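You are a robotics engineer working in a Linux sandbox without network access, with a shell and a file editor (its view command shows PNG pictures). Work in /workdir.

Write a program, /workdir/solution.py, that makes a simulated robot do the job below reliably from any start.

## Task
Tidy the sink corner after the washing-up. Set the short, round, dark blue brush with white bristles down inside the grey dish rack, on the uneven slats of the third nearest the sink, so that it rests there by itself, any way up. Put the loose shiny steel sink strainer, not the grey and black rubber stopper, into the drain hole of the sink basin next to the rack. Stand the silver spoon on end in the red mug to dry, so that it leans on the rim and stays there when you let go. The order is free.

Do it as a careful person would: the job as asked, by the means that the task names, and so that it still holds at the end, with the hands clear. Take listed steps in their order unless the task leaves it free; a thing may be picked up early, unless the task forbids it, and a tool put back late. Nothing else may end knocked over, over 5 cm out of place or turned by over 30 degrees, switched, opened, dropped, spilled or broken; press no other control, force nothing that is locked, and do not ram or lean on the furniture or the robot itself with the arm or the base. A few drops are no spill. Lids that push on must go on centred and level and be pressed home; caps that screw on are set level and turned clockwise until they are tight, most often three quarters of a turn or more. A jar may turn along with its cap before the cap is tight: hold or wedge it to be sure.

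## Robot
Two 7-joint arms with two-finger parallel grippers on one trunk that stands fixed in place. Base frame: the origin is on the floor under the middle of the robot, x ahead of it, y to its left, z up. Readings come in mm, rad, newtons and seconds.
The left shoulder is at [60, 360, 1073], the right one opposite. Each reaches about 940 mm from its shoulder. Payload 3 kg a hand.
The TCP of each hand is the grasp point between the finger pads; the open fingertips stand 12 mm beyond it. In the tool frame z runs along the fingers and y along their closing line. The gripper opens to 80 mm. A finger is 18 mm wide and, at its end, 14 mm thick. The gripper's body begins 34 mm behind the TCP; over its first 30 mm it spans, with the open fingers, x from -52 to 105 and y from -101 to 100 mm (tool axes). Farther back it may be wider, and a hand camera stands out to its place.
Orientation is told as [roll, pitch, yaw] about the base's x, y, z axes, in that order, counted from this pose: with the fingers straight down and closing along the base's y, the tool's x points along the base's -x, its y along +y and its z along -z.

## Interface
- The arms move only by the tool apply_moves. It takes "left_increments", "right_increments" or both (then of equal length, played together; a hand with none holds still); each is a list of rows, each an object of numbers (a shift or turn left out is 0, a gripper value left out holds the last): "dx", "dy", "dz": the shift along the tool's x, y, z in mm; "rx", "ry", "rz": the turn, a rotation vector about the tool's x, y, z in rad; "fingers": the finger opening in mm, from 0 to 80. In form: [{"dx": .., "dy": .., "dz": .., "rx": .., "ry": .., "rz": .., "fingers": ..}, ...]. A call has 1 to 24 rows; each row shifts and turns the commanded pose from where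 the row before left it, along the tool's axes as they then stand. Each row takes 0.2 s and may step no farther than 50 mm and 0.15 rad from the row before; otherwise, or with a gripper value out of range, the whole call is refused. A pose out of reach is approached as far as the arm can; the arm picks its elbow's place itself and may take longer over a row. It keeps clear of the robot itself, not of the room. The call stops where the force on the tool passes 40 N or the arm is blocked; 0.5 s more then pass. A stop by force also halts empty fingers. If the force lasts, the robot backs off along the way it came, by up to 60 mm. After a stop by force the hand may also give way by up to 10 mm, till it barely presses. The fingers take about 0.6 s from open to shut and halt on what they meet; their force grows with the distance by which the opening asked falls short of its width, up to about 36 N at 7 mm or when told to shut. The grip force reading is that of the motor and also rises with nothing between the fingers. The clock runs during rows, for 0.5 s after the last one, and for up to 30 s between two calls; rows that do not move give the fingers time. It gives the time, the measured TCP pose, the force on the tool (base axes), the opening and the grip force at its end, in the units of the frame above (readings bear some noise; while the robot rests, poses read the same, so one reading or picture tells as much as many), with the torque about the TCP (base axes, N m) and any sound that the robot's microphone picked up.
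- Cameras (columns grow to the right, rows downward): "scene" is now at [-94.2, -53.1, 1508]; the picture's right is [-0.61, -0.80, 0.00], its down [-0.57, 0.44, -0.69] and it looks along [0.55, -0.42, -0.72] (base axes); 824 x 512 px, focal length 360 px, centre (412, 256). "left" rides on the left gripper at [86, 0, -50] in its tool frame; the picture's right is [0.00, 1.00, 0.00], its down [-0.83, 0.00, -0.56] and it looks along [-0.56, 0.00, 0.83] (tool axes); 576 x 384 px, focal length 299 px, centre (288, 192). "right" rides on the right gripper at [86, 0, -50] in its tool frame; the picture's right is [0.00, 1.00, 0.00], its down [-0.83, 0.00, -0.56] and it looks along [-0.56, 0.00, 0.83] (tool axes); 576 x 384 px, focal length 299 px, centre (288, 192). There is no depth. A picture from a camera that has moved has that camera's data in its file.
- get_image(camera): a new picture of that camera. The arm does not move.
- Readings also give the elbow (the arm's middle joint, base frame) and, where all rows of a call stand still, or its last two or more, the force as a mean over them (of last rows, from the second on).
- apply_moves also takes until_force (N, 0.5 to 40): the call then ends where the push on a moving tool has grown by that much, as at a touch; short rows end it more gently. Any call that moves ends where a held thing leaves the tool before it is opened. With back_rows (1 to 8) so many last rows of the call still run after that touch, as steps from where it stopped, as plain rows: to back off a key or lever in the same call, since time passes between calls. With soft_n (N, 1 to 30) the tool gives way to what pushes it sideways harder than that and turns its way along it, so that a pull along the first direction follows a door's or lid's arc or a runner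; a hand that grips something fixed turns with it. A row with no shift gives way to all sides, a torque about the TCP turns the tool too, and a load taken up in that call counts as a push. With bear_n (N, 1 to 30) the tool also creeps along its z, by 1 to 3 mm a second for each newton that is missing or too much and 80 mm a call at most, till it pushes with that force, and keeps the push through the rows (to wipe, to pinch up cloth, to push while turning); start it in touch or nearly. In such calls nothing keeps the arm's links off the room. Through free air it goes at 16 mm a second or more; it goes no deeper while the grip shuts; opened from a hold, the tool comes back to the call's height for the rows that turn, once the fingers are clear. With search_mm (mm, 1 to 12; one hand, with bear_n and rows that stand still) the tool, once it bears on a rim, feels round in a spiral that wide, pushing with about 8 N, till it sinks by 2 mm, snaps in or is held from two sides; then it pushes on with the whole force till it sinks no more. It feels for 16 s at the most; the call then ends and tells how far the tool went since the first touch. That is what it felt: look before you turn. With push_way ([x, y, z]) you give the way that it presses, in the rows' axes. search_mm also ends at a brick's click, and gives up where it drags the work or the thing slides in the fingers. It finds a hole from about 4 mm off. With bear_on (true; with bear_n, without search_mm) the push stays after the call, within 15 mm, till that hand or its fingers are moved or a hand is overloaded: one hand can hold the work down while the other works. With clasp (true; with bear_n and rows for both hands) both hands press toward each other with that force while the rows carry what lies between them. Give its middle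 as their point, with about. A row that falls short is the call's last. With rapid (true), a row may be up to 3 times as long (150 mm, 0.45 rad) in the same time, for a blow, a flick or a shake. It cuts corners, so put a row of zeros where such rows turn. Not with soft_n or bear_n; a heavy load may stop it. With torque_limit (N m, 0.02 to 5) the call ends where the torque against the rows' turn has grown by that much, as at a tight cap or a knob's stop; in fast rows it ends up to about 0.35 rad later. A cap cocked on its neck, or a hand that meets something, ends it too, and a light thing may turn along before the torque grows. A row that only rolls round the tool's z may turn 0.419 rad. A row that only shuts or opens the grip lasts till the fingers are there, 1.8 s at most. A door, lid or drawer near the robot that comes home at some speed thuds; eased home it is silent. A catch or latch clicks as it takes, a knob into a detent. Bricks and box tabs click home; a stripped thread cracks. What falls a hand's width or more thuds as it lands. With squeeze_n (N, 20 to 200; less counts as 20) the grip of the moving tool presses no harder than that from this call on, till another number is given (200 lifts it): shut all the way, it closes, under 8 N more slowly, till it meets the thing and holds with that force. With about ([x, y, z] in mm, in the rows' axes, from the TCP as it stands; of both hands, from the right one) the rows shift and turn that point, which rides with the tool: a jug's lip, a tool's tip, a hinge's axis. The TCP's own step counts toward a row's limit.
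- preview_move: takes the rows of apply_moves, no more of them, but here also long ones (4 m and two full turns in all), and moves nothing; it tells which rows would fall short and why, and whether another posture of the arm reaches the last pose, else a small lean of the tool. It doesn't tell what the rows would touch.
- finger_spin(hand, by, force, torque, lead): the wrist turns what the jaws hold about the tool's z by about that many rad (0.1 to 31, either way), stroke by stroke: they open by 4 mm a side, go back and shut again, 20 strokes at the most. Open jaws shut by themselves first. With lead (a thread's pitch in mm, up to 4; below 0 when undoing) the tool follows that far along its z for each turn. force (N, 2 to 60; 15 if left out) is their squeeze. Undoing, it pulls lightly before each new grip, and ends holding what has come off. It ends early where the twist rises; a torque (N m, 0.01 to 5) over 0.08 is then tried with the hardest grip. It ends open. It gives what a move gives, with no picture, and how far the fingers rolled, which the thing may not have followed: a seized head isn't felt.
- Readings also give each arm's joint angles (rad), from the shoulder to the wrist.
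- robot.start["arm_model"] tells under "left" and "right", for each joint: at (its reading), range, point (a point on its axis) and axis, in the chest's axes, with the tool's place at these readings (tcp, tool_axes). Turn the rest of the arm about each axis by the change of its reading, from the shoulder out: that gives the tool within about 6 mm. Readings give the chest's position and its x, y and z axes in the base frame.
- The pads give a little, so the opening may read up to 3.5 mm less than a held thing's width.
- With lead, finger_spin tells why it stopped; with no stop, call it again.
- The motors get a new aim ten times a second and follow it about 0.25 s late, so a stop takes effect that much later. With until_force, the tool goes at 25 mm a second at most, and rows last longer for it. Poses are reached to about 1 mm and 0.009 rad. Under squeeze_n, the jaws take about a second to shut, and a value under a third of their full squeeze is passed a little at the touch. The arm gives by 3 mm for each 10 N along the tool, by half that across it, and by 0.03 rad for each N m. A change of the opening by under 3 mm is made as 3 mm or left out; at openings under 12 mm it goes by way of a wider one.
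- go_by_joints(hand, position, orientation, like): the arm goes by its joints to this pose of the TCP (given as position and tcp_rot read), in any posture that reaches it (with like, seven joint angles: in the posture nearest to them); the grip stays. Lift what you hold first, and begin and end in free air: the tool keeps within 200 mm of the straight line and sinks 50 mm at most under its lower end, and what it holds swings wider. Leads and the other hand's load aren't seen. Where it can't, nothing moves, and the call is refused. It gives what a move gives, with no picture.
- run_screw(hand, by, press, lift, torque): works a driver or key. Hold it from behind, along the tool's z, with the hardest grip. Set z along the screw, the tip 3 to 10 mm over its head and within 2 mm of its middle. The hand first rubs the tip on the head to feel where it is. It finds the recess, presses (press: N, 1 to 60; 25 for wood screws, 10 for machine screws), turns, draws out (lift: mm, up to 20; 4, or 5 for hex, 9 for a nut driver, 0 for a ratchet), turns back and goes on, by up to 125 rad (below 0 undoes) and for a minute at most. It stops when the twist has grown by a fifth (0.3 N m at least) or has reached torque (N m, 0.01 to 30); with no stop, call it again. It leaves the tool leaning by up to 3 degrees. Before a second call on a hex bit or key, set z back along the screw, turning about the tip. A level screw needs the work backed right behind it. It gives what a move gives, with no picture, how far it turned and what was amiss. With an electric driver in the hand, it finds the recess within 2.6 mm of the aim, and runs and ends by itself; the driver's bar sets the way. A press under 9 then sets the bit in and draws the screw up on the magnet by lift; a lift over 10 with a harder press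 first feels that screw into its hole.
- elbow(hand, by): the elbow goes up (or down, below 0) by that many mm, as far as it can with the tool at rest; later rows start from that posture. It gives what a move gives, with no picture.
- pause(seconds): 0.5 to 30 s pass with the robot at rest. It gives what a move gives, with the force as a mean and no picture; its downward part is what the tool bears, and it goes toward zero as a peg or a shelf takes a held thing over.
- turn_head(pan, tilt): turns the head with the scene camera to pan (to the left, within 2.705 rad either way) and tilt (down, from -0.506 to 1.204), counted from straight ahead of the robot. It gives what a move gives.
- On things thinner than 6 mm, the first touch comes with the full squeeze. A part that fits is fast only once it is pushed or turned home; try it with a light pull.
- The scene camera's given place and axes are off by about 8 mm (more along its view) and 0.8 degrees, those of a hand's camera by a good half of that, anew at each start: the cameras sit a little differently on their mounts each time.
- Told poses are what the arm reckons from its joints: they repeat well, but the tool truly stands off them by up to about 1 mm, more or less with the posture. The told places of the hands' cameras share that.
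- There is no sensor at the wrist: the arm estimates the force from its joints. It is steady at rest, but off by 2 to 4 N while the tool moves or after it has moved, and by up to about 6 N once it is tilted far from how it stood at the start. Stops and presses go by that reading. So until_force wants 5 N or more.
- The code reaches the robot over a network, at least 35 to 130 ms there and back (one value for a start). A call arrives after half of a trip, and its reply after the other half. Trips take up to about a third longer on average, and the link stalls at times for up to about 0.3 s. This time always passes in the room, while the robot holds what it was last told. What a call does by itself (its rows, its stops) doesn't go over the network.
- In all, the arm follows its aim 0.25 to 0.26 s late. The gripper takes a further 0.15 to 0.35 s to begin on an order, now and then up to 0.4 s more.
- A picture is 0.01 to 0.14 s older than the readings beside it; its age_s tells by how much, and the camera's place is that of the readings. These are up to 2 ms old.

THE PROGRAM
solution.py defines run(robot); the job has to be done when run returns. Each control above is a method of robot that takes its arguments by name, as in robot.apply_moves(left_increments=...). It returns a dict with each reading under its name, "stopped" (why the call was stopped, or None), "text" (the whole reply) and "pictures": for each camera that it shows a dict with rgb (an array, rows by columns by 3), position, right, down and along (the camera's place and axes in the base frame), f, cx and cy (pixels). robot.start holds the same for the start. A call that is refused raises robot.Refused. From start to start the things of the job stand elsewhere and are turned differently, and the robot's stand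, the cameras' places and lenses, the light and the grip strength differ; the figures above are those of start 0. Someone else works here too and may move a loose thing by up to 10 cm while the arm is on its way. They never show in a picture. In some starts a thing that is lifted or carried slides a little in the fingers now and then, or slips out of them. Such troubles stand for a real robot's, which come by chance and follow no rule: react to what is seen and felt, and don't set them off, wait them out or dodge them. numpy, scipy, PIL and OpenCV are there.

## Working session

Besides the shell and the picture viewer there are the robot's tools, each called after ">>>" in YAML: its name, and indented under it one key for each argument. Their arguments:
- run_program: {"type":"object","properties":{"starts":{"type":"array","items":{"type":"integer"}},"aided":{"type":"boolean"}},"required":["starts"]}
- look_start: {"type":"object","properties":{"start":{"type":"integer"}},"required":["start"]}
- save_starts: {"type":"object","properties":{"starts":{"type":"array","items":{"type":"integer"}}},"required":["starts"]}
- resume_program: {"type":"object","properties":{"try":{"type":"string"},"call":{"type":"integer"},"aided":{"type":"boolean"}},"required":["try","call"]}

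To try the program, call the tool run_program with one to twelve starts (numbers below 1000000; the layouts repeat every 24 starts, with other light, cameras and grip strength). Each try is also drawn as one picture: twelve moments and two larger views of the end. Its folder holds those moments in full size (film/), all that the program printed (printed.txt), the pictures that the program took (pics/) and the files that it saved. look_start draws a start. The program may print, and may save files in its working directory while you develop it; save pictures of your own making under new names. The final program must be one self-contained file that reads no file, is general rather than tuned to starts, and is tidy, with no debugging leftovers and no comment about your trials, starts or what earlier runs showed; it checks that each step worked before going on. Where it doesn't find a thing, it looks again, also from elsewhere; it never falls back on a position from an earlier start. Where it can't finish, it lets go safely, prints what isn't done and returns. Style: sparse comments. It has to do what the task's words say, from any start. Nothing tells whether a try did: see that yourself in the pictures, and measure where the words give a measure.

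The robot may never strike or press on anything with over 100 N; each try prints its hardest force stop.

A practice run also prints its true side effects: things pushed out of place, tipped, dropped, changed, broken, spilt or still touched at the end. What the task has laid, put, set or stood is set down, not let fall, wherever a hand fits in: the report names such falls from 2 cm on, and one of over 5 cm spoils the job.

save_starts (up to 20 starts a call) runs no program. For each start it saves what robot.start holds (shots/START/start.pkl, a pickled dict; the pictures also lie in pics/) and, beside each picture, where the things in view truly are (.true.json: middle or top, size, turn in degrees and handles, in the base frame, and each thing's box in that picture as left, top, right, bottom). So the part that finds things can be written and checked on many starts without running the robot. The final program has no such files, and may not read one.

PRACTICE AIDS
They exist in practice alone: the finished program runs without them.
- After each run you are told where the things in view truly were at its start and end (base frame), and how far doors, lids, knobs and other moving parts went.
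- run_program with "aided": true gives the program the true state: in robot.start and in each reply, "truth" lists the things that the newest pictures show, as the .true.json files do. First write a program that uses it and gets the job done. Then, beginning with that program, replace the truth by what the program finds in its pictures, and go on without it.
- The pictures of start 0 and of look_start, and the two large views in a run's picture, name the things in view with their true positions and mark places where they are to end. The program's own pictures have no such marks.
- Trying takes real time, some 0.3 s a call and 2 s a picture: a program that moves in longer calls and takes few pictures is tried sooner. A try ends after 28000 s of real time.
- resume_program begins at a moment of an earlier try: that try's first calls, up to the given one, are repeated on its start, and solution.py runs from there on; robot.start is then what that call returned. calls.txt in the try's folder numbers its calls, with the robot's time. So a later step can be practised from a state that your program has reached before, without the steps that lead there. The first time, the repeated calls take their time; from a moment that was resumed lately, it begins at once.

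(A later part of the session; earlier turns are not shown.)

>>> run_program:
  starts: [100,101,102,103,104,105,106,107,108,109,110,111]
  aided: true

```text
start 100: the program ran to its end; ended at 283 s after 187 calls; force stops 0; side effects: none; picture: runs/029_start100/film.png
truly, at the start (base frame, mm): palm brush middle [917.0, -251.0, 958.0], turned -6.0 degrees; dish rack top [769.0, 64.0, 941.0], turned -90.0 degrees; basket strainer middle [921.0, -345.0, 951.0], turned -89.0 degrees; basket drain hole top [659.0, -299.0, 728.0], turned -90.0 degrees; spoon middle [484.0, 241.0, 919.0], turned 117.0 degrees; mug middle [413.0, 7.0, 957.0], turned -68.0 degrees; pull-down spray head middle [736.0, -319.0, 1147.0], slid to -0.0 (shut 0.0, open 75.0); spray button middle [740.0, -335.0, 1134.0], slid to -0.0 (shut 0.0, open 2.0); dish rack middle [789.0, 165.0, 979.0], turned -90.0 degrees; tap spout middle [841.0, -421.0, 1252.0], turned to -45.1 degrees (shut -45.0, open 48.0)
truly, at the end (base frame, mm): palm brush middle [744.0, 56.0, 970.0], turned 17.0 degrees; basket strainer middle [658.0, -299.0, 735.0], turned -109.0 degrees; basket drain hole top [659.0, -299.0, 728.0], turned -90.0 degrees; spoon middle [428.0, 10.0, 993.0], turned 151.0 degrees; tea towel middle [581.0, 475.0, 913.0], its own corners [[455.0, 565.0, 911.0], [453.0, 559.0, 913.0], [463.0, 560.0, 914.0], [464.0, 563.0, 916.0]], 26% lying open
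truly, parts that move: pull-down spray head slides from 0 (shut) to 75 (open) mm: -0 at the start, -0 to -0 on the way, -0 at the end; spray button slides from 0 (shut) to 2 (open) mm: -0 at the start, -0 to -0 on the way, -0 at the end; tap spout turns from -45 (shut) to 48 (open) degrees: -45.1 at the start, -45.1 to -45.1 on the way, -45.1 at the end; brush soap button slides from 0 (shut) to 6 (open) mm: -0 at the start, -0 to -0 on the way, -0 at the end; tap lever turns from 0 (shut) to 42 (open) degrees: -0 at the start, -0 to -0 on the way, -0 at the end; tap heat knob turns from 0 (shut) to 90 (open) degrees: -0 at the start, -0 to -0 on the way, -0 at the end; left sink cupboard door turns from 0 (shut) to 108 (open) degrees: 0 at the start, 0 to 0 on the way, 0 at the end; pan cupboard door turns from 0 (shut) to 108 (open) degrees: 0 at the start, 0 to 0 on the way, 0 at the end
Done.

start 101: the program ran to its end; ended at 311 s after 201 calls; force stops 0; side effects: none; picture: runs/029_start101/film.png
truly, at the start (base frame, mm): palm brush middle [867.0, -301.0, 958.0], turned -6.0 degrees; dish rack top [719.0, 14.0, 941.0], turned -90.0 degrees; basket strainer middle [871.0, -395.0, 951.0], turned -89.0 degrees; basket drain hole top [609.0, -349.0, 728.0], turned -90.0 degrees; spoon middle [400.0, 268.0, 919.0], turned -168.0 degrees; pull-down spray head middle [686.0, -369.0, 1147.0], slid to -0.0 (shut 0.0, open 75.0); mug middle [386.0, 45.0, 957.0], turned 66.0 degrees; dish rack middle [739.0, 115.0, 979.0], turned -90.0 degrees; tea towel middle [531.0, 425.0, 913.0], its own corners [[405.0, 515.0, 911.0], [403.0, 509.0, 913.0], [413.0, 510.0, 914.0], [414.0, 513.0, 916.0]], 26% lying open; brush soap button middle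 [872.0, -254.0, 957.0], slid to -0.0 (shut 0.0, open 6.0); disposer stopper middle [842.0, -176.0, 930.0], turned -90.0 degrees; rack cutlery cup middle [912.0, -8.0, 969.0], turned -90.0 degrees
truly, at the end (base frame, mm): palm brush middle [711.0, 12.0, 970.0], turned 1.0 degrees; dish rack top [719.0, 14.0, 941.0], turned -90.0 degrees; basket strainer middle [610.0, -348.0, 735.0], turned -9.0 degrees; basket drain hole top [609.0, -349.0, 728.0], turned -90.0 degrees; spoon middle [401.0, 13.0, 992.0], turned 145.0 degrees; red mug top [379.0, 29.0, 917.0], turned 66.0 degrees; tea towel middle [531.0, 425.0, 913.0], its own corners [[405.0, 515.0, 911.0], [403.0, 509.0, 913.0], [413.0, 510.0, 914.0], [414.0, 513.0, 916.0]], 26% lying open
truly, parts that move: pull-down spray head slides from 0 (shut) to 75 (open) mm: -0 at the start, -0 to -0 on the way, -0 at the end; brush soap button slides from 0 (shut) to 6 (open) mm: -0 at the start, -0 to -0 on the way, -0 at the end; tap spout turns from -45 (shut) to 48 (open) degrees: -45.1 at the start, -45.1 to -45.1 on the way, -45.1 at the end; tap lever turns from 0 (shut) to 42 (open) degrees: -0 at the start, -0 to -0 on the way, -0 at the end; tap heat knob turns from 0 (shut) to 90 (open) degrees: -0 at the start, -0 to -0 on the way, -0 at the end; left sink cupboard door turns from 0 (shut) to 108 (open) degrees: 0 at the start, 0 to 0 on the way, 0 at the end; pan cupboard door turns from 0 (shut) to 108 (open) degrees: 0 at the start, 0 to 0 on the way, 0 at the end
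Done.

start 102: the program ran to its end; ended at 274 s after 177 calls; force stops 0; side effects: none; picture: runs/029_start102/film.png
truly, at the start (base frame, mm): palm brush middle [767.0, -451.0, 958.0], turned -6.0 degrees; dish rack top [619.0, -136.0, 941.0], turned -90.0 degrees; basket strainer middle [771.0, -545.0, 951.0], turned -89.0 degrees; basket drain hole top [509.0, -499.0, 728.0], turned -90.0 degrees; spoon middle [273.0, 51.0, 919.0], turned -103.0 degrees; red mug top [323.0, -116.0, 917.0], turned -23.0 degrees; mug middle [339.0, -123.0, 957.0], turned -23.0 degrees; pull-down spray head middle [586.0, -519.0, 1147.0], slid to -0.0 (shut 0.0, open 75.0); dish rack middle [639.0, -35.0, 979.0], turned -90.0 degrees; tea towel middle [431.0, 275.0, 913.0], its own corners [[305.0, 365.0, 911.0], [303.0, 359.0, 913.0], [313.0, 360.0, 914.0], [314.0, 363.0, 916.0]], 26% lying open
truly, at the end (base frame, mm): palm brush middle [600.0, -139.0, 970.0], turned 0.0 degrees; dish rack top [619.0, -136.0, 941.0], turned -90.0 degrees; basket strainer middle [509.0, -498.0, 735.0], turned -58.0 degrees; basket drain hole top [509.0, -499.0, 728.0], turned -90.0 degrees; spoon middle [299.0, -104.0, 992.0], turned -26.0 degrees; red mug top [323.0, -116.0, 917.0], turned -23.0 degrees; pull-down spray head middle [586.0, -519.0, 1147.0], slid to -0.0 (shut 0.0, open 75.0); tap spout middle [691.0, -621.0, 1252.0], turned to -45.1 degrees (shut -45.0, open 48.0)
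truly, parts that move: pull-down spray head slides from 0 (shut) to 75 (open) mm: -0 at the start, -0 to -0 on the way, -0 at the end; tap spout turns from -45 (shut) to 48 (open) degrees: -45.1 at the start, -45.1 to -45.1 on the way, -45.1 at the end; brush soap button slides from 0 (shut) to 6 (open) mm: -0 at the start, -0 to -0 on the way, -0 at the end; tap lever turns from 0 (shut) to 42 (open) degrees: -0 at the start, -0 to -0 on the way, -0 at the end; tap heat knob turns from 0 (shut) to 90 (open) degrees: -0 at the start, -0 to -0 on the way, -0 at the end; left sink cupboard door turns from 0 (shut) to 108 (open) degrees: 0 at the start, 0 to 0 on the way, 0 at the end; pan cupboard door turns from 0 (shut) to 108 (open) degrees: 0 at the start, 0 to 0 on the way, 0 at the end
strainer: stopped (right hand): the held thing left the tool; the commanded pose is now the measured one
strainer: the strainer has slipped out of the fingers
Done.

start 103: the program ran to its end; ended at 575 s after 371 calls; force stops 0; side effects: none; picture: runs/029_start103/film.png
truly, at the start (base frame, mm): palm brush middle [767.0, -302.0, 958.0], turned -6.0 degrees; dish rack top [619.0, 14.0, 941.0], turned -90.0 degrees; basket strainer middle [771.0, -395.0, 951.0], turned -89.0 degrees; basket drain hole top [509.0, -349.0, 728.0], turned -90.0 degrees; spoon middle [286.0, 234.0, 919.0], turned -23.0 degrees; pull-down spray head middle [586.0, -369.0, 1147.0], slid to -0.0 (shut 0.0, open 75.0); spray button middle [590.0, -385.0, 1134.0], slid to -0.0 (shut 0.0, open 2.0); tap spout middle [691.0, -471.0, 1252.0], turned to -45.1 degrees (shut -45.0, open 48.0); dish rack middle [639.0, 114.0, 979.0], turned -90.0 degrees; tap lever middle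 [699.0, -621.0, 990.0], turned to -0.0 degrees (shut 0.0, open 42.0); mug middle [310.0, 39.0, 957.0], turned -53.0 degrees; tap heat knob middle [752.0, -616.0, 991.0], turned to -0.0 degrees (shut 0.0, open 90.0); ribbed drip mat middle [731.0, -552.0, 923.0], turned -90.0 degrees; brush soap button middle [772.0, -254.0, 957.0], slid to -0.0 (shut 0.0, open 6.0); rack cutlery cup middle [812.0, -8.0, 969.0], turned -90.0 degrees; disposer stopper middle [742.0, -176.0, 930.0], turned -90.0 degrees
truly, at the end (base frame, mm): palm brush middle [752.0, 12.0, 971.0], turned 180.0 degrees; dish rack top [622.0, 15.0, 941.0], turned -90.0 degrees; basket strainer middle [508.0, -351.0, 735.0], turned -13.0 degrees; basket drain hole top [509.0, -349.0, 728.0], turned -90.0 degrees; spoon middle [327.0, 72.0, 999.0], turned -145.0 degrees; tea towel middle [431.0, 425.0, 913.0], its own corners [[305.0, 515.0, 911.0], [303.0, 509.0, 913.0], [313.0, 510.0, 914.0], [314.0, 513.0, 916.0]], 26% lying open; pull-down spray head middle [586.0, -369.0, 1147.0], slid to -0.0 (shut 0.0, open 75.0); tap spout middle [691.0, -471.0, 1252.0], turned to -45.1 degrees (shut -45.0, open 48.0)
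truly, parts that move: pull-down spray head slides from 0 (shut) to 75 (open) mm: -0 at the start, -0 to -0 on the way, -0 at the end; spray button slides from 0 (shut) to 2 (open) mm: -0 at the start, -0 to -0 on the way, -0 at the end; tap spout turns from -45 (shut) to 48 (open) degrees: -45.1 at the start, -45.1 to -45.1 on the way, -45.1 at the end; tap lever turns from 0 (shut) to 42 (open) degrees: -0 at the start, -0 to -0 on the way, -0 at the end; tap heat knob turns from 0 (shut) to 90 (open) degrees: -0 at the start, -0 to -0 on the way, -0 at the end; brush soap button slides from 0 (shut) to 6 (open) mm: -0 at the start, -0 to -0 on the way, -0 at the end; left sink cupboard door turns from 0 (shut) to 108 (open) degrees: 0 at the start, 0 to 0 on the way, 0 at the end; pan cupboard door turns from 0 (shut) to 108 (open) degrees: 0 at the start, 0 to 0 on the way, 0 at the end
spoon: the spoon is not where it was
spoon: stopped (right hand): the held thing left the tool; the commanded pose is now the measured one
spoon: the spoon has slipped out of the fingers
spoon: the spoon was not found
Done.

start 104: the program ran to its end; ended at 436 s after 296 calls; force stops 0; side effects: none; picture: runs/029_start104/film.png
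truly, at the start (base frame, mm): palm brush middle [767.0, -502.0, 958.0], turned -6.0 degrees; dish rack top [619.0, -186.0, 941.0], turned -90.0 degrees; basket strainer middle [771.0, -595.0, 951.0], turned -89.0 degrees; basket drain hole top [508.0, -549.0, 728.0], turned -90.0 degrees; spoon middle [328.0, -80.0, 919.0], turned 21.0 degrees; dish rack middle [639.0, -86.0, 979.0], turned -90.0 degrees; pull-down spray head middle [586.0, -569.0, 1147.0], slid to -0.0 (shut 0.0, open 75.0); mug middle [310.0, -247.0, 957.0], turned 102.0 degrees; tea towel middle [431.0, 225.0, 913.0], its own corners [[305.0, 315.0, 911.0], [303.0, 309.0, 913.0], [313.0, 310.0, 914.0], [314.0, 313.0, 916.0]], 26% lying open; rack cutlery cup middle [812.0, -208.0, 969.0], turned -90.0 degrees
truly, at the end (base frame, mm): palm brush middle [602.0, -189.0, 970.0], turned 1.0 degrees; dish rack top [619.0, -186.0, 941.0], turned -90.0 degrees; basket strainer middle [509.0, -547.0, 735.0], turned -45.0 degrees; basket drain hole top [508.0, -549.0, 728.0], turned -90.0 degrees; spoon middle [312.0, -144.0, 919.0], turned 23.0 degrees; red mug top [314.0, -264.0, 917.0], turned 102.0 degrees; pull-down spray head middle [586.0, -569.0, 1147.0], slid to -0.0 (shut 0.0, open 75.0); tap spout middle [691.0, -671.0, 1252.0], turned to -45.1 degrees (shut -45.0, open 48.0); mug middle [310.0, -247.0, 957.0], turned 102.0 degrees
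truly, parts that move: pull-down spray head slides from 0 (shut) to 75 (open) mm: -0 at the start, -0 to -0 on the way, -0 at the end; tap spout turns from -45 (shut) to 48 (open) degrees: -45.1 at the start, -45.1 to -45.1 on the way, -45.1 at the end; brush soap button slides from 0 (shut) to 6 (open) mm: -0 at the start, -0 to -0 on the way, -0 at the end; tap lever turns from 0 (shut) to 42 (open) degrees: -0 at the start, -0 to -0 on the way, -0 at the end; tap heat knob turns from 0 (shut) to 90 (open) degrees: -0 at the start, -0 to -0 on the way, -0 at the end; left sink cupboard door turns from 0 (shut) to 108 (open) degrees: 0 at the start, 0 to 0 on the way, 0 at the end; spray button slides from 0 (shut) to 2 (open) mm: -0 at the start, -0 to -0 on the way, -0 at the end
spoon: the spoon is not where it was
spoon: no way to take hold of the spoon
spoon: no way to take hold of the spoon
spoon: no way to take hold of the spoon
spoon: no way to take hold of the spoon
spoon: no way to take hold of the spoon
spoon: no way to take hold of the spoon
spoon: no way to take hold of the spoon
spoon: no way to take hold of the spoon
spoon: no way to take hold of the spoon
Not done: the spoon is not in the mug.

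start 105: the program ran to its end; ended at 305 s after 192 calls; force stops 0; side effects: none; picture: runs/029_start105/film.png
truly, at the start (base frame, mm): palm brush middle [817.0, -352.0, 958.0], turned -6.0 degrees; dish rack top [669.0, -36.0, 941.0], turned -90.0 degrees; basket strainer middle [821.0, -445.0, 951.0], turned -89.0 degrees; basket drain hole top [559.0, -399.0, 728.0], turned -90.0 degrees; spoon middle [340.0, 171.0, 919.0], turned -6.0 degrees; pull-down spray head middle [636.0, -419.0, 1147.0], slid to -0.0 (shut 0.0, open 75.0); spray button middle [640.0, -435.0, 1134.0], slid to -0.0 (shut 0.0, open 2.0); dish rack middle [689.0, 64.0, 979.0], turned -90.0 degrees; tap spout middle [741.0, -521.0, 1252.0], turned to -45.1 degrees (shut -45.0, open 48.0); mug middle [320.0, -49.0, 957.0], turned -144.0 degrees; rack cutlery cup middle [862.0, -58.0, 969.0], turned -90.0 degrees; disposer stopper middle [792.0, -226.0, 930.0], turned -90.0 degrees; tap lever middle [749.0, -671.0, 990.0], turned to -0.0 degrees (shut 0.0, open 42.0); brush soap button middle [822.0, -304.0, 957.0], slid to -0.0 (shut 0.0, open 6.0)
truly, at the end (base frame, mm): palm brush middle [650.0, -38.0, 971.0], turned 1.0 degrees; dish rack top [669.0, -36.0, 941.0], turned -90.0 degrees; basket strainer middle [559.0, -399.0, 735.0], turned -13.0 degrees; basket drain hole top [559.0, -399.0, 728.0], turned -90.0 degrees; spoon middle [358.0, -26.0, 993.0], turned -154.0 degrees; pull-down spray head middle [636.0, -419.0, 1147.0], slid to -0.0 (shut 0.0, open 75.0); tea towel middle [481.0, 375.0, 913.0], its own corners [[355.0, 465.0, 911.0], [353.0, 459.0, 913.0], [363.0, 460.0, 914.0], [364.0, 463.0, 916.0]], 26% lying open
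truly, parts that move: pull-down spray head slides from 0 (shut) to 75 (open) mm: -0 at the start, -0 to -0 on the way, -0 at the end; spray button slides from 0 (shut) to 2 (open) mm: -0 at the start, -0 to -0 on the way, -0 at the end; tap spout turns from -45 (shut) to 48 (open) degrees: -45.1 at the start, -45.1 to -45.1 on the way, -45.1 at the end; tap lever turns from 0 (shut) to 42 (open) degrees: -0 at the start, -0 to -0 on the way, -0 at the end; brush soap button slides from 0 (shut) to 6 (open) mm: -0 at the start, -0 to -0 on the way, -0 at the end; tap heat knob turns from 0 (shut) to 90 (open) degrees: -0 at the start, -0 to -0 on the way, -0 at the end; left sink cupboard door turns from 0 (shut) to 108 (open) degrees: 0 at the start, 0 to 0 on the way, 0 at the end; pan cupboard door turns from 0 (shut) to 108 (open) degrees: 0 at the start, 0 to 0 on the way, 0 at the end
Done.

start 106: the program ran to its end; ended at 300 s after 197 calls; force stops 0; side effects: none; picture: runs/029_start106/film.png
truly, at the start (base frame, mm): palm brush middle [767.0, -502.0, 958.0], turned -6.0 degrees; dish rack top [619.0, -186.0, 941.0], turned -90.0 degrees; basket strainer middle [771.0, -595.0, 951.0], turned -89.0 degrees; basket drain hole top [508.0, -549.0, 728.0], turned -90.0 degrees; spoon middle [298.0, -34.0, 919.0], turned 161.0 degrees; pull-down spray head middle [586.0, -569.0, 1147.0], slid to -0.0 (shut 0.0, open 75.0); mug middle [344.0, -225.0, 957.0], turned 65.0 degrees; dish rack middle [639.0, -86.0, 979.0], turned -90.0 degrees; tap spout middle [691.0, -671.0, 1252.0], turned to -45.1 degrees (shut -45.0, open 48.0); tea towel middle [431.0, 225.0, 913.0], its own corners [[305.0, 315.0, 911.0], [303.0, 309.0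, 913.0], [313.0, 310.0, 914.0], [314.0, 313.0, 916.0]], 26% lying open
truly, at the end (base frame, mm): palm brush middle [599.0, -188.0, 970.0], turned 0.0 degrees; dish rack top [619.0, -186.0, 941.0], turned -90.0 degrees; basket strainer middle [509.0, -550.0, 735.0], turned -52.0 degrees; basket drain hole top [508.0, -549.0, 728.0], turned -90.0 degrees; spoon middle [329.0, -215.0, 993.0], turned -76.0 degrees; red mug top [336.0, -241.0, 917.0], turned 65.0 degrees; pull-down spray head middle [586.0, -569.0, 1147.0], slid to -0.0 (shut 0.0, open 75.0); tap spout middle [691.0, -671.0, 1252.0], turned to -45.1 degrees (shut -45.0, open 48.0); mug middle [344.0, -225.0, 957.0], turned 65.0 degrees
truly, parts that move: pull-down spray head slides from 0 (shut) to 75 (open) mm: -0 at the start, -0 to -0 on the way, -0 at the end; tap spout turns from -45 (shut) to 48 (open) degrees: -45.1 at the start, -45.1 to -45.1 on the way, -45.1 at the end; brush soap button slides from 0 (shut) to 6 (open) mm: -0 at the start, -0 to -0 on the way, -0 at the end; tap lever turns from 0 (shut) to 42 (open) degrees: -0 at the start, -0 to -0 on the way, -0 at the end; tap heat knob turns from 0 (shut) to 90 (open) degrees: -0 at the start, -0 to -0 on the way, -0 at the end; left sink cupboard door turns from 0 (shut) to 108 (open) degrees: 0 at the start, 0 to 0 on the way, 0 at the end; spray button slides from 0 (shut) to 2 (open) mm: -0 at the start, -0 to -0 on the way, -0 at the end; pan cupboard door turns from 0 (shut) to 108 (open) degrees: 0 at the start, 0 to 0 on the way, 0 at the end
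Done.

start 107: the program ran to its end; ended at 318 s after 210 calls; force stops 0; side effects: none; picture: runs/029_start107/film.png
truly, at the start (base frame, mm): palm brush middle [767.0, -401.0, 958.0], turned -6.0 degrees; dish rack top [619.0, -86.0, 941.0], turned -90.0 degrees; basket strainer middle [771.0, -495.0, 951.0], turned -89.0 degrees; basket drain hole top [509.0, -449.0, 728.0], turned -90.0 degrees; spoon middle [292.0, 139.0, 919.0], turned 154.0 degrees; pull-down spray head middle [586.0, -469.0, 1147.0], slid to -0.0 (shut 0.0, open 75.0); dish rack middle [639.0, 15.0, 979.0], turned -90.0 degrees; mug middle [269.0, -151.0, 957.0], turned 126.0 degrees; tap spout middle [691.0, -571.0, 1252.0], turned to -45.1 degrees (shut -45.0, open 48.0); rack cutlery cup middle [812.0, -108.0, 969.0], turned -90.0 degrees; tea towel middle [431.0, 325.0, 913.0], its own corners [[305.0, 415.0, 911.0], [303.0, 409.0, 913.0], [313.0, 410.0, 914.0], [314.0, 413.0, 916.0]], 26% lying open; disposer stopper middle [742.0, -276.0, 930.0], turned -90.0 degrees
truly, at the end (base frame, mm): palm brush middle [598.0, -85.0, 971.0], turned 1.0 degrees; basket strainer middle [508.0, -449.0, 735.0], turned -46.0 degrees; basket drain hole top [509.0, -449.0, 728.0], turned -90.0 degrees; spoon middle [293.0, -189.0, 993.0], turned 118.0 degrees; pull-down spray head middle [586.0, -469.0, 1147.0], slid to -0.0 (shut 0.0, open 75.0); tap spout middle [691.0, -571.0, 1252.0], turned to -45.1 degrees (shut -45.0, open 48.0); tea towel middle [431.0, 325.0, 913.0], its own corners [[305.0, 415.0, 911.0], [303.0, 409.0, 913.0], [313.0, 410.0, 914.0], [314.0, 413.0, 916.0]], 26% lying open
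truly, parts that move: pull-down spray head slides from 0 (shut) to 75 (open) mm: -0 at the start, -0 to -0 on the way, -0 at the end; tap spout turns from -45 (shut) to 48 (open) degrees: -45.1 at the start, -45.1 to -45.1 on the way, -45.1 at the end; brush soap button slides from 0 (shut) to 6 (open) mm: -0 at the start, -0 to -0 on the way, -0 at the end; tap lever turns from 0 (shut) to 42 (open) degrees: -0 at the start, -0 to -0 on the way, -0 at the end; tap heat knob turns from 0 (shut) to 90 (open) degrees: -0 at the start, -0 to -0 on the way, -0 at the end; left sink cupboard door turns from 0 (shut) to 108 (open) degrees: 0 at the start, 0 to 0 on the way, 0 at the end; pan cupboard door turns from 0 (shut) to 108 (open) degrees: 0 at the start, 0 to 0 on the way, 0 at the end
Done.

start 108: the program ran to its end; ended at 322 s after 220 calls; force stops 0; side effects: none; picture: runs/029_start108/film.png
truly, at the start (base frame, mm): palm brush middle [817.0, -452.0, 958.0], turned -6.0 degrees; dish rack top [669.0, -136.0, 941.0], turned -90.0 degrees; basket strainer middle [821.0, -545.0, 951.0], turned -89.0 degrees; basket drain hole top [558.0, -499.0, 728.0], turned -90.0 degrees; spoon middle [384.0, 106.0, 919.0], turned 18.0 degrees; pull-down spray head middle [636.0, -519.0, 1147.0], slid to -0.0 (shut 0.0, open 75.0); spray button middle [640.0, -535.0, 1134.0], slid to -0.0 (shut 0.0, open 2.0); tap spout middle [741.0, -621.0, 1252.0], turned to -45.1 degrees (shut -45.0, open 48.0); mug middle [350.0, -155.0, 957.0], turned 52.0 degrees; dish rack middle [689.0, -36.0, 979.0], turned -90.0 degrees
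truly, at the end (base frame, mm): palm brush middle [651.0, -135.0, 971.0], turned -1.0 degrees; dish rack top [669.0, -136.0, 941.0], turned -90.0 degrees; basket strainer middle [559.0, -498.0, 735.0], turned -34.0 degrees; basket drain hole top [558.0, -499.0, 728.0], turned -90.0 degrees; spoon middle [324.0, -147.0, 992.0], turned -58.0 degrees; pull-down spray head middle [636.0, -519.0, 1147.0], slid to -0.0 (shut 0.0, open 75.0)
truly, parts that move: pull-down spray head slides from 0 (shut) to 75 (open) mm: -0 at the start, -0 to -0 on the way, -0 at the end; spray button slides from 0 (shut) to 2 (open) mm: -0 at the start, -0 to -0 on the way, -0 at the end; tap spout turns from -45 (shut) to 48 (open) degrees: -45.1 at the start, -45.1 to -45.1 on the way, -45.1 at the end; brush soap button slides from 0 (shut) to 6 (open) mm: -0 at the start, -0 to -0 on the way, -0 at the end; tap lever turns from 0 (shut) to 42 (open) degrees: -0 at the start, -0 to -0 on the way, -0 at the end; tap heat knob turns from 0 (shut) to 90 (open) degrees: -0 at the start, -0 to -0 on the way, -0 at the end; left sink cupboard door turns from 0 (shut) to 108 (open) degrees: 0 at the start, 0 to 0 on the way, 0 at the end; pan cupboard door turns from 0 (shut) to 108 (open) degrees: 0 at the start, 0 to 0 on the way, 0 at the end
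spoon: the spoon is not where it was
Done.

start 109: the program ran to its end; ended at 513 s after 368 calls; force stops 0; side effects: none; picture: runs/029_start109/film.png
truly, at the start (base frame, mm): palm brush middle [767.0, -551.0, 958.0], turned -6.0 degrees; dish rack top [619.0, -236.0, 941.0], turned -90.0 degrees; basket strainer middle [771.0, -645.0, 951.0], turned -89.0 degrees; basket drain hole top [509.0, -599.0, 728.0], turned -90.0 degrees; spoon middle [301.0, -6.0, 919.0], turned 38.0 degrees; mug middle [293.0, -266.0, 957.0], turned -66.0 degrees; dish rack middle [639.0, -135.0, 979.0], turned -90.0 degrees; tea towel middle [431.0, 175.0, 913.0], its own corners [[305.0, 265.0, 911.0], [303.0, 259.0, 913.0], [313.0, 260.0, 914.0], [314.0, 263.0, 916.0]], 26% lying open; rack cutlery cup middle [812.0, -258.0, 969.0], turned -90.0 degrees; disposer stopper middle [742.0, -426.0, 930.0], turned -90.0 degrees
truly, at the end (base frame, mm): palm brush middle [612.0, -238.0, 971.0], turned 1.0 degrees; dish rack top [619.0, -236.0, 941.0], turned -90.0 degrees; basket strainer middle [509.0, -599.0, 735.0], turned -32.0 degrees; basket drain hole top [509.0, -599.0, 728.0], turned -90.0 degrees; spoon middle [382.0, -184.0, 919.0], turned 87.0 degrees; pull-down spray head middle [586.0, -619.0, 1147.0], slid to -0.0 (shut 0.0, open 75.0); mug middle [293.0, -267.0, 957.0], turned -66.0 degrees; tap spout middle [691.0, -721.0, 1252.0], turned to -45.1 degrees (shut -45.0, open 48.0)
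truly, parts that move: pull-down spray head slides from 0 (shut) to 75 (open) mm: -0 at the start, -0 to -0 on the way, -0 at the end; tap spout turns from -45 (shut) to 48 (open) degrees: -45.1 at the start, -45.1 to -45.1 on the way, -45.1 at the end; brush soap button slides from 0 (shut) to 6 (open) mm: -0 at the start, -0 to -0 on the way, -0 at the end; tap lever turns from 0 (shut) to 42 (open) degrees: -0 at the start, -0 to -0 on the way, -0 at the end; tap heat knob turns from 0 (shut) to 90 (open) degrees: -0 at the start, -0 to -0 on the way, -0 at the end; left sink cupboard door turns from 0 (shut) to 108 (open) degrees: 0 at the start, 0 to 0 on the way, 0 at the end; spray button slides from 0 (shut) to 2 (open) mm: -0 at the start, -0 to -0 on the way, -0 at the end; pan cupboard door turns from 0 (shut) to 108 (open) degrees: 0 at the start, 0 to 0 on the way, 0 at the end
spoon: the spoon is not where it was
spoon: stopped (left hand): the held thing left the tool; the commanded pose is now the measured one
spoon: the spoon has slipped out of the fingers
spoon: no way to take hold of the spoon
spoon: no way to take hold of the spoon
spoon: no way to take hold of the spoon
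spoon: no way to take hold of the spoon
spoon: no way to take hold of the spoon
spoon: no way to take hold of the spoon
spoon: no way to take hold of the spoon
Not done: the spoon is not in the mug.

start 110: the program ran to its end; ended at 420 s after 291 calls; force stops 0; side effects: none; picture: runs/029_start110/film.png
truly, at the start (base frame, mm): palm brush middle [917.0, -351.0, 958.0], turned -6.0 degrees; dish rack top [769.0, -36.0, 941.0], turned -90.0 degrees; basket strainer middle [921.0, -445.0, 951.0], turned -89.0 degrees; basket drain hole top [659.0, -399.0, 728.0], turned -90.0 degrees; spoon middle [418.0, 243.0, 919.0], turned -93.0 degrees; pull-down spray head middle [736.0, -419.0, 1147.0], slid to -0.0 (shut 0.0, open 75.0); tap spout middle [841.0, -521.0, 1252.0], turned to -45.1 degrees (shut -45.0, open 48.0); dish rack middle [789.0, 65.0, 979.0], turned -90.0 degrees; mug middle [436.0, -52.0, 957.0], turned -87.0 degrees; tea towel middle [581.0, 375.0, 913.0], its own corners [[455.0, 465.0, 911.0], [453.0, 459.0, 913.0], [463.0, 460.0, 914.0], [464.0, 463.0, 916.0]], 26% lying open
truly, at the end (base frame, mm): palm brush middle [742.0, -41.0, 971.0], turned 0.0 degrees; basket strainer middle [654.0, -402.0, 752.0], turned -2.0 degrees; basket drain hole top [659.0, -399.0, 728.0], turned -90.0 degrees; spoon middle [454.0, -62.0, 998.0], turned 128.0 degrees
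truly, parts that move: pull-down spray head slides from 0 (shut) to 75 (open) mm: -0 at the start, -0 to -0 on the way, -0 at the end; tap spout turns from -45 (shut) to 48 (open) degrees: -45.1 at the start, -45.1 to -45.1 on the way, -45.1 at the end; brush soap button slides from 0 (shut) to 6 (open) mm: -0 at the start, -0 to -0 on the way, -0 at the end; tap lever turns from 0 (shut) to 42 (open) degrees: -0 at the start, -0 to -0 on the way, -0 at the end; tap heat knob turns from 0 (shut) to 90 (open) degrees: -0 at the start, -0 to -0 on the way, -0 at the end; left sink cupboard door turns from 0 (shut) to 108 (open) degrees: 0 at the start, 0 to 0 on the way, 0 at the end; pan cupboard door turns from 0 (shut) to 108 (open) degrees: 0 at the start, 0 to 0 on the way, 0 at the end
strainer: the strainer was not found
strainer: the strainer was not found
Not done: the strainer is not in the drain.

start 111: the program ran to its end; ended at 365 s after 251 calls; force stops 0; side effects: none; picture: runs/029_start111/film.png
truly, at the start (base frame, mm): palm brush middle [767.0, -502.0, 958.0], turned -6.0 degrees; dish rack top [619.0, -186.0, 941.0], turned -90.0 degrees; basket strainer middle [771.0, -595.0, 951.0], turned -89.0 degrees; basket drain hole top [508.0, -549.0, 728.0], turned -90.0 degrees; spoon middle [336.0, 30.0, 919.0], turned 159.0 degrees; pull-down spray head middle [586.0, -569.0, 1147.0], slid to -0.0 (shut 0.0, open 75.0); dish rack middle [639.0, -86.0, 979.0], turned -90.0 degrees; tap spout middle [691.0, -671.0, 1252.0], turned to -45.1 degrees (shut -45.0, open 48.0); mug middle [260.0, -110.0, 957.0], turned 170.0 degrees; rack cutlery cup middle [812.0, -208.0, 969.0], turned -90.0 degrees; tea towel middle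 [431.0, 225.0, 913.0], its own corners [[305.0, 315.0, 911.0], [303.0, 309.0, 913.0], [313.0, 310.0, 914.0], [314.0, 313.0, 916.0]], 26% lying open
truly, at the end (base frame, mm): palm brush middle [615.0, -187.0, 971.0], turned -3.0 degrees; dish rack top [619.0, -186.0, 941.0], turned -90.0 degrees; basket strainer middle [511.0, -549.0, 735.0], turned -153.0 degrees; basket drain hole top [508.0, -549.0, 728.0], turned -90.0 degrees; spoon middle [301.0, -128.0, 992.0], turned 150.0 degrees; pull-down spray head middle [586.0, -569.0, 1147.0], slid to -0.0 (shut 0.0, open 75.0)
truly, parts that move: pull-down spray head slides from 0 (shut) to 75 (open) mm: -0 at the start, -0 to -0 on the way, -0 at the end; tap spout turns from -45 (shut) to 48 (open) degrees: -45.1 at the start, -45.1 to -45.1 on the way, -45.1 at the end; brush soap button slides from 0 (shut) to 6 (open) mm: -0 at the start, -0 to -0 on the way, -0 at the end; tap lever turns from 0 (shut) to 42 (open) degrees: -0 at the start, -0 to -0 on the way, -0 at the end; tap heat knob turns from 0 (shut) to 90 (open) degrees: -0 at the start, -0 to -0 on the way, -0 at the end; spray button slides from 0 (shut) to 2 (open) mm: -0 at the start, -0 to -0 on the way, -0 at the end; left sink cupboard door turns from 0 (shut) to 108 (open) degrees: 0 at the start, 0 to 0 on the way, 0 at the end; pan cupboard door turns from 0 (shut) to 108 (open) degrees: 0 at the start, 0 to 0 on the way, 0 at the end
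strainer: the strainer has slipped out of the fingers
strainer: stopped (right hand): the held thing left the tool; the commanded pose is now the measured one
strainer: the strainer has slipped out of the fingers
spoon: the spoon is not where it was
Done.
```

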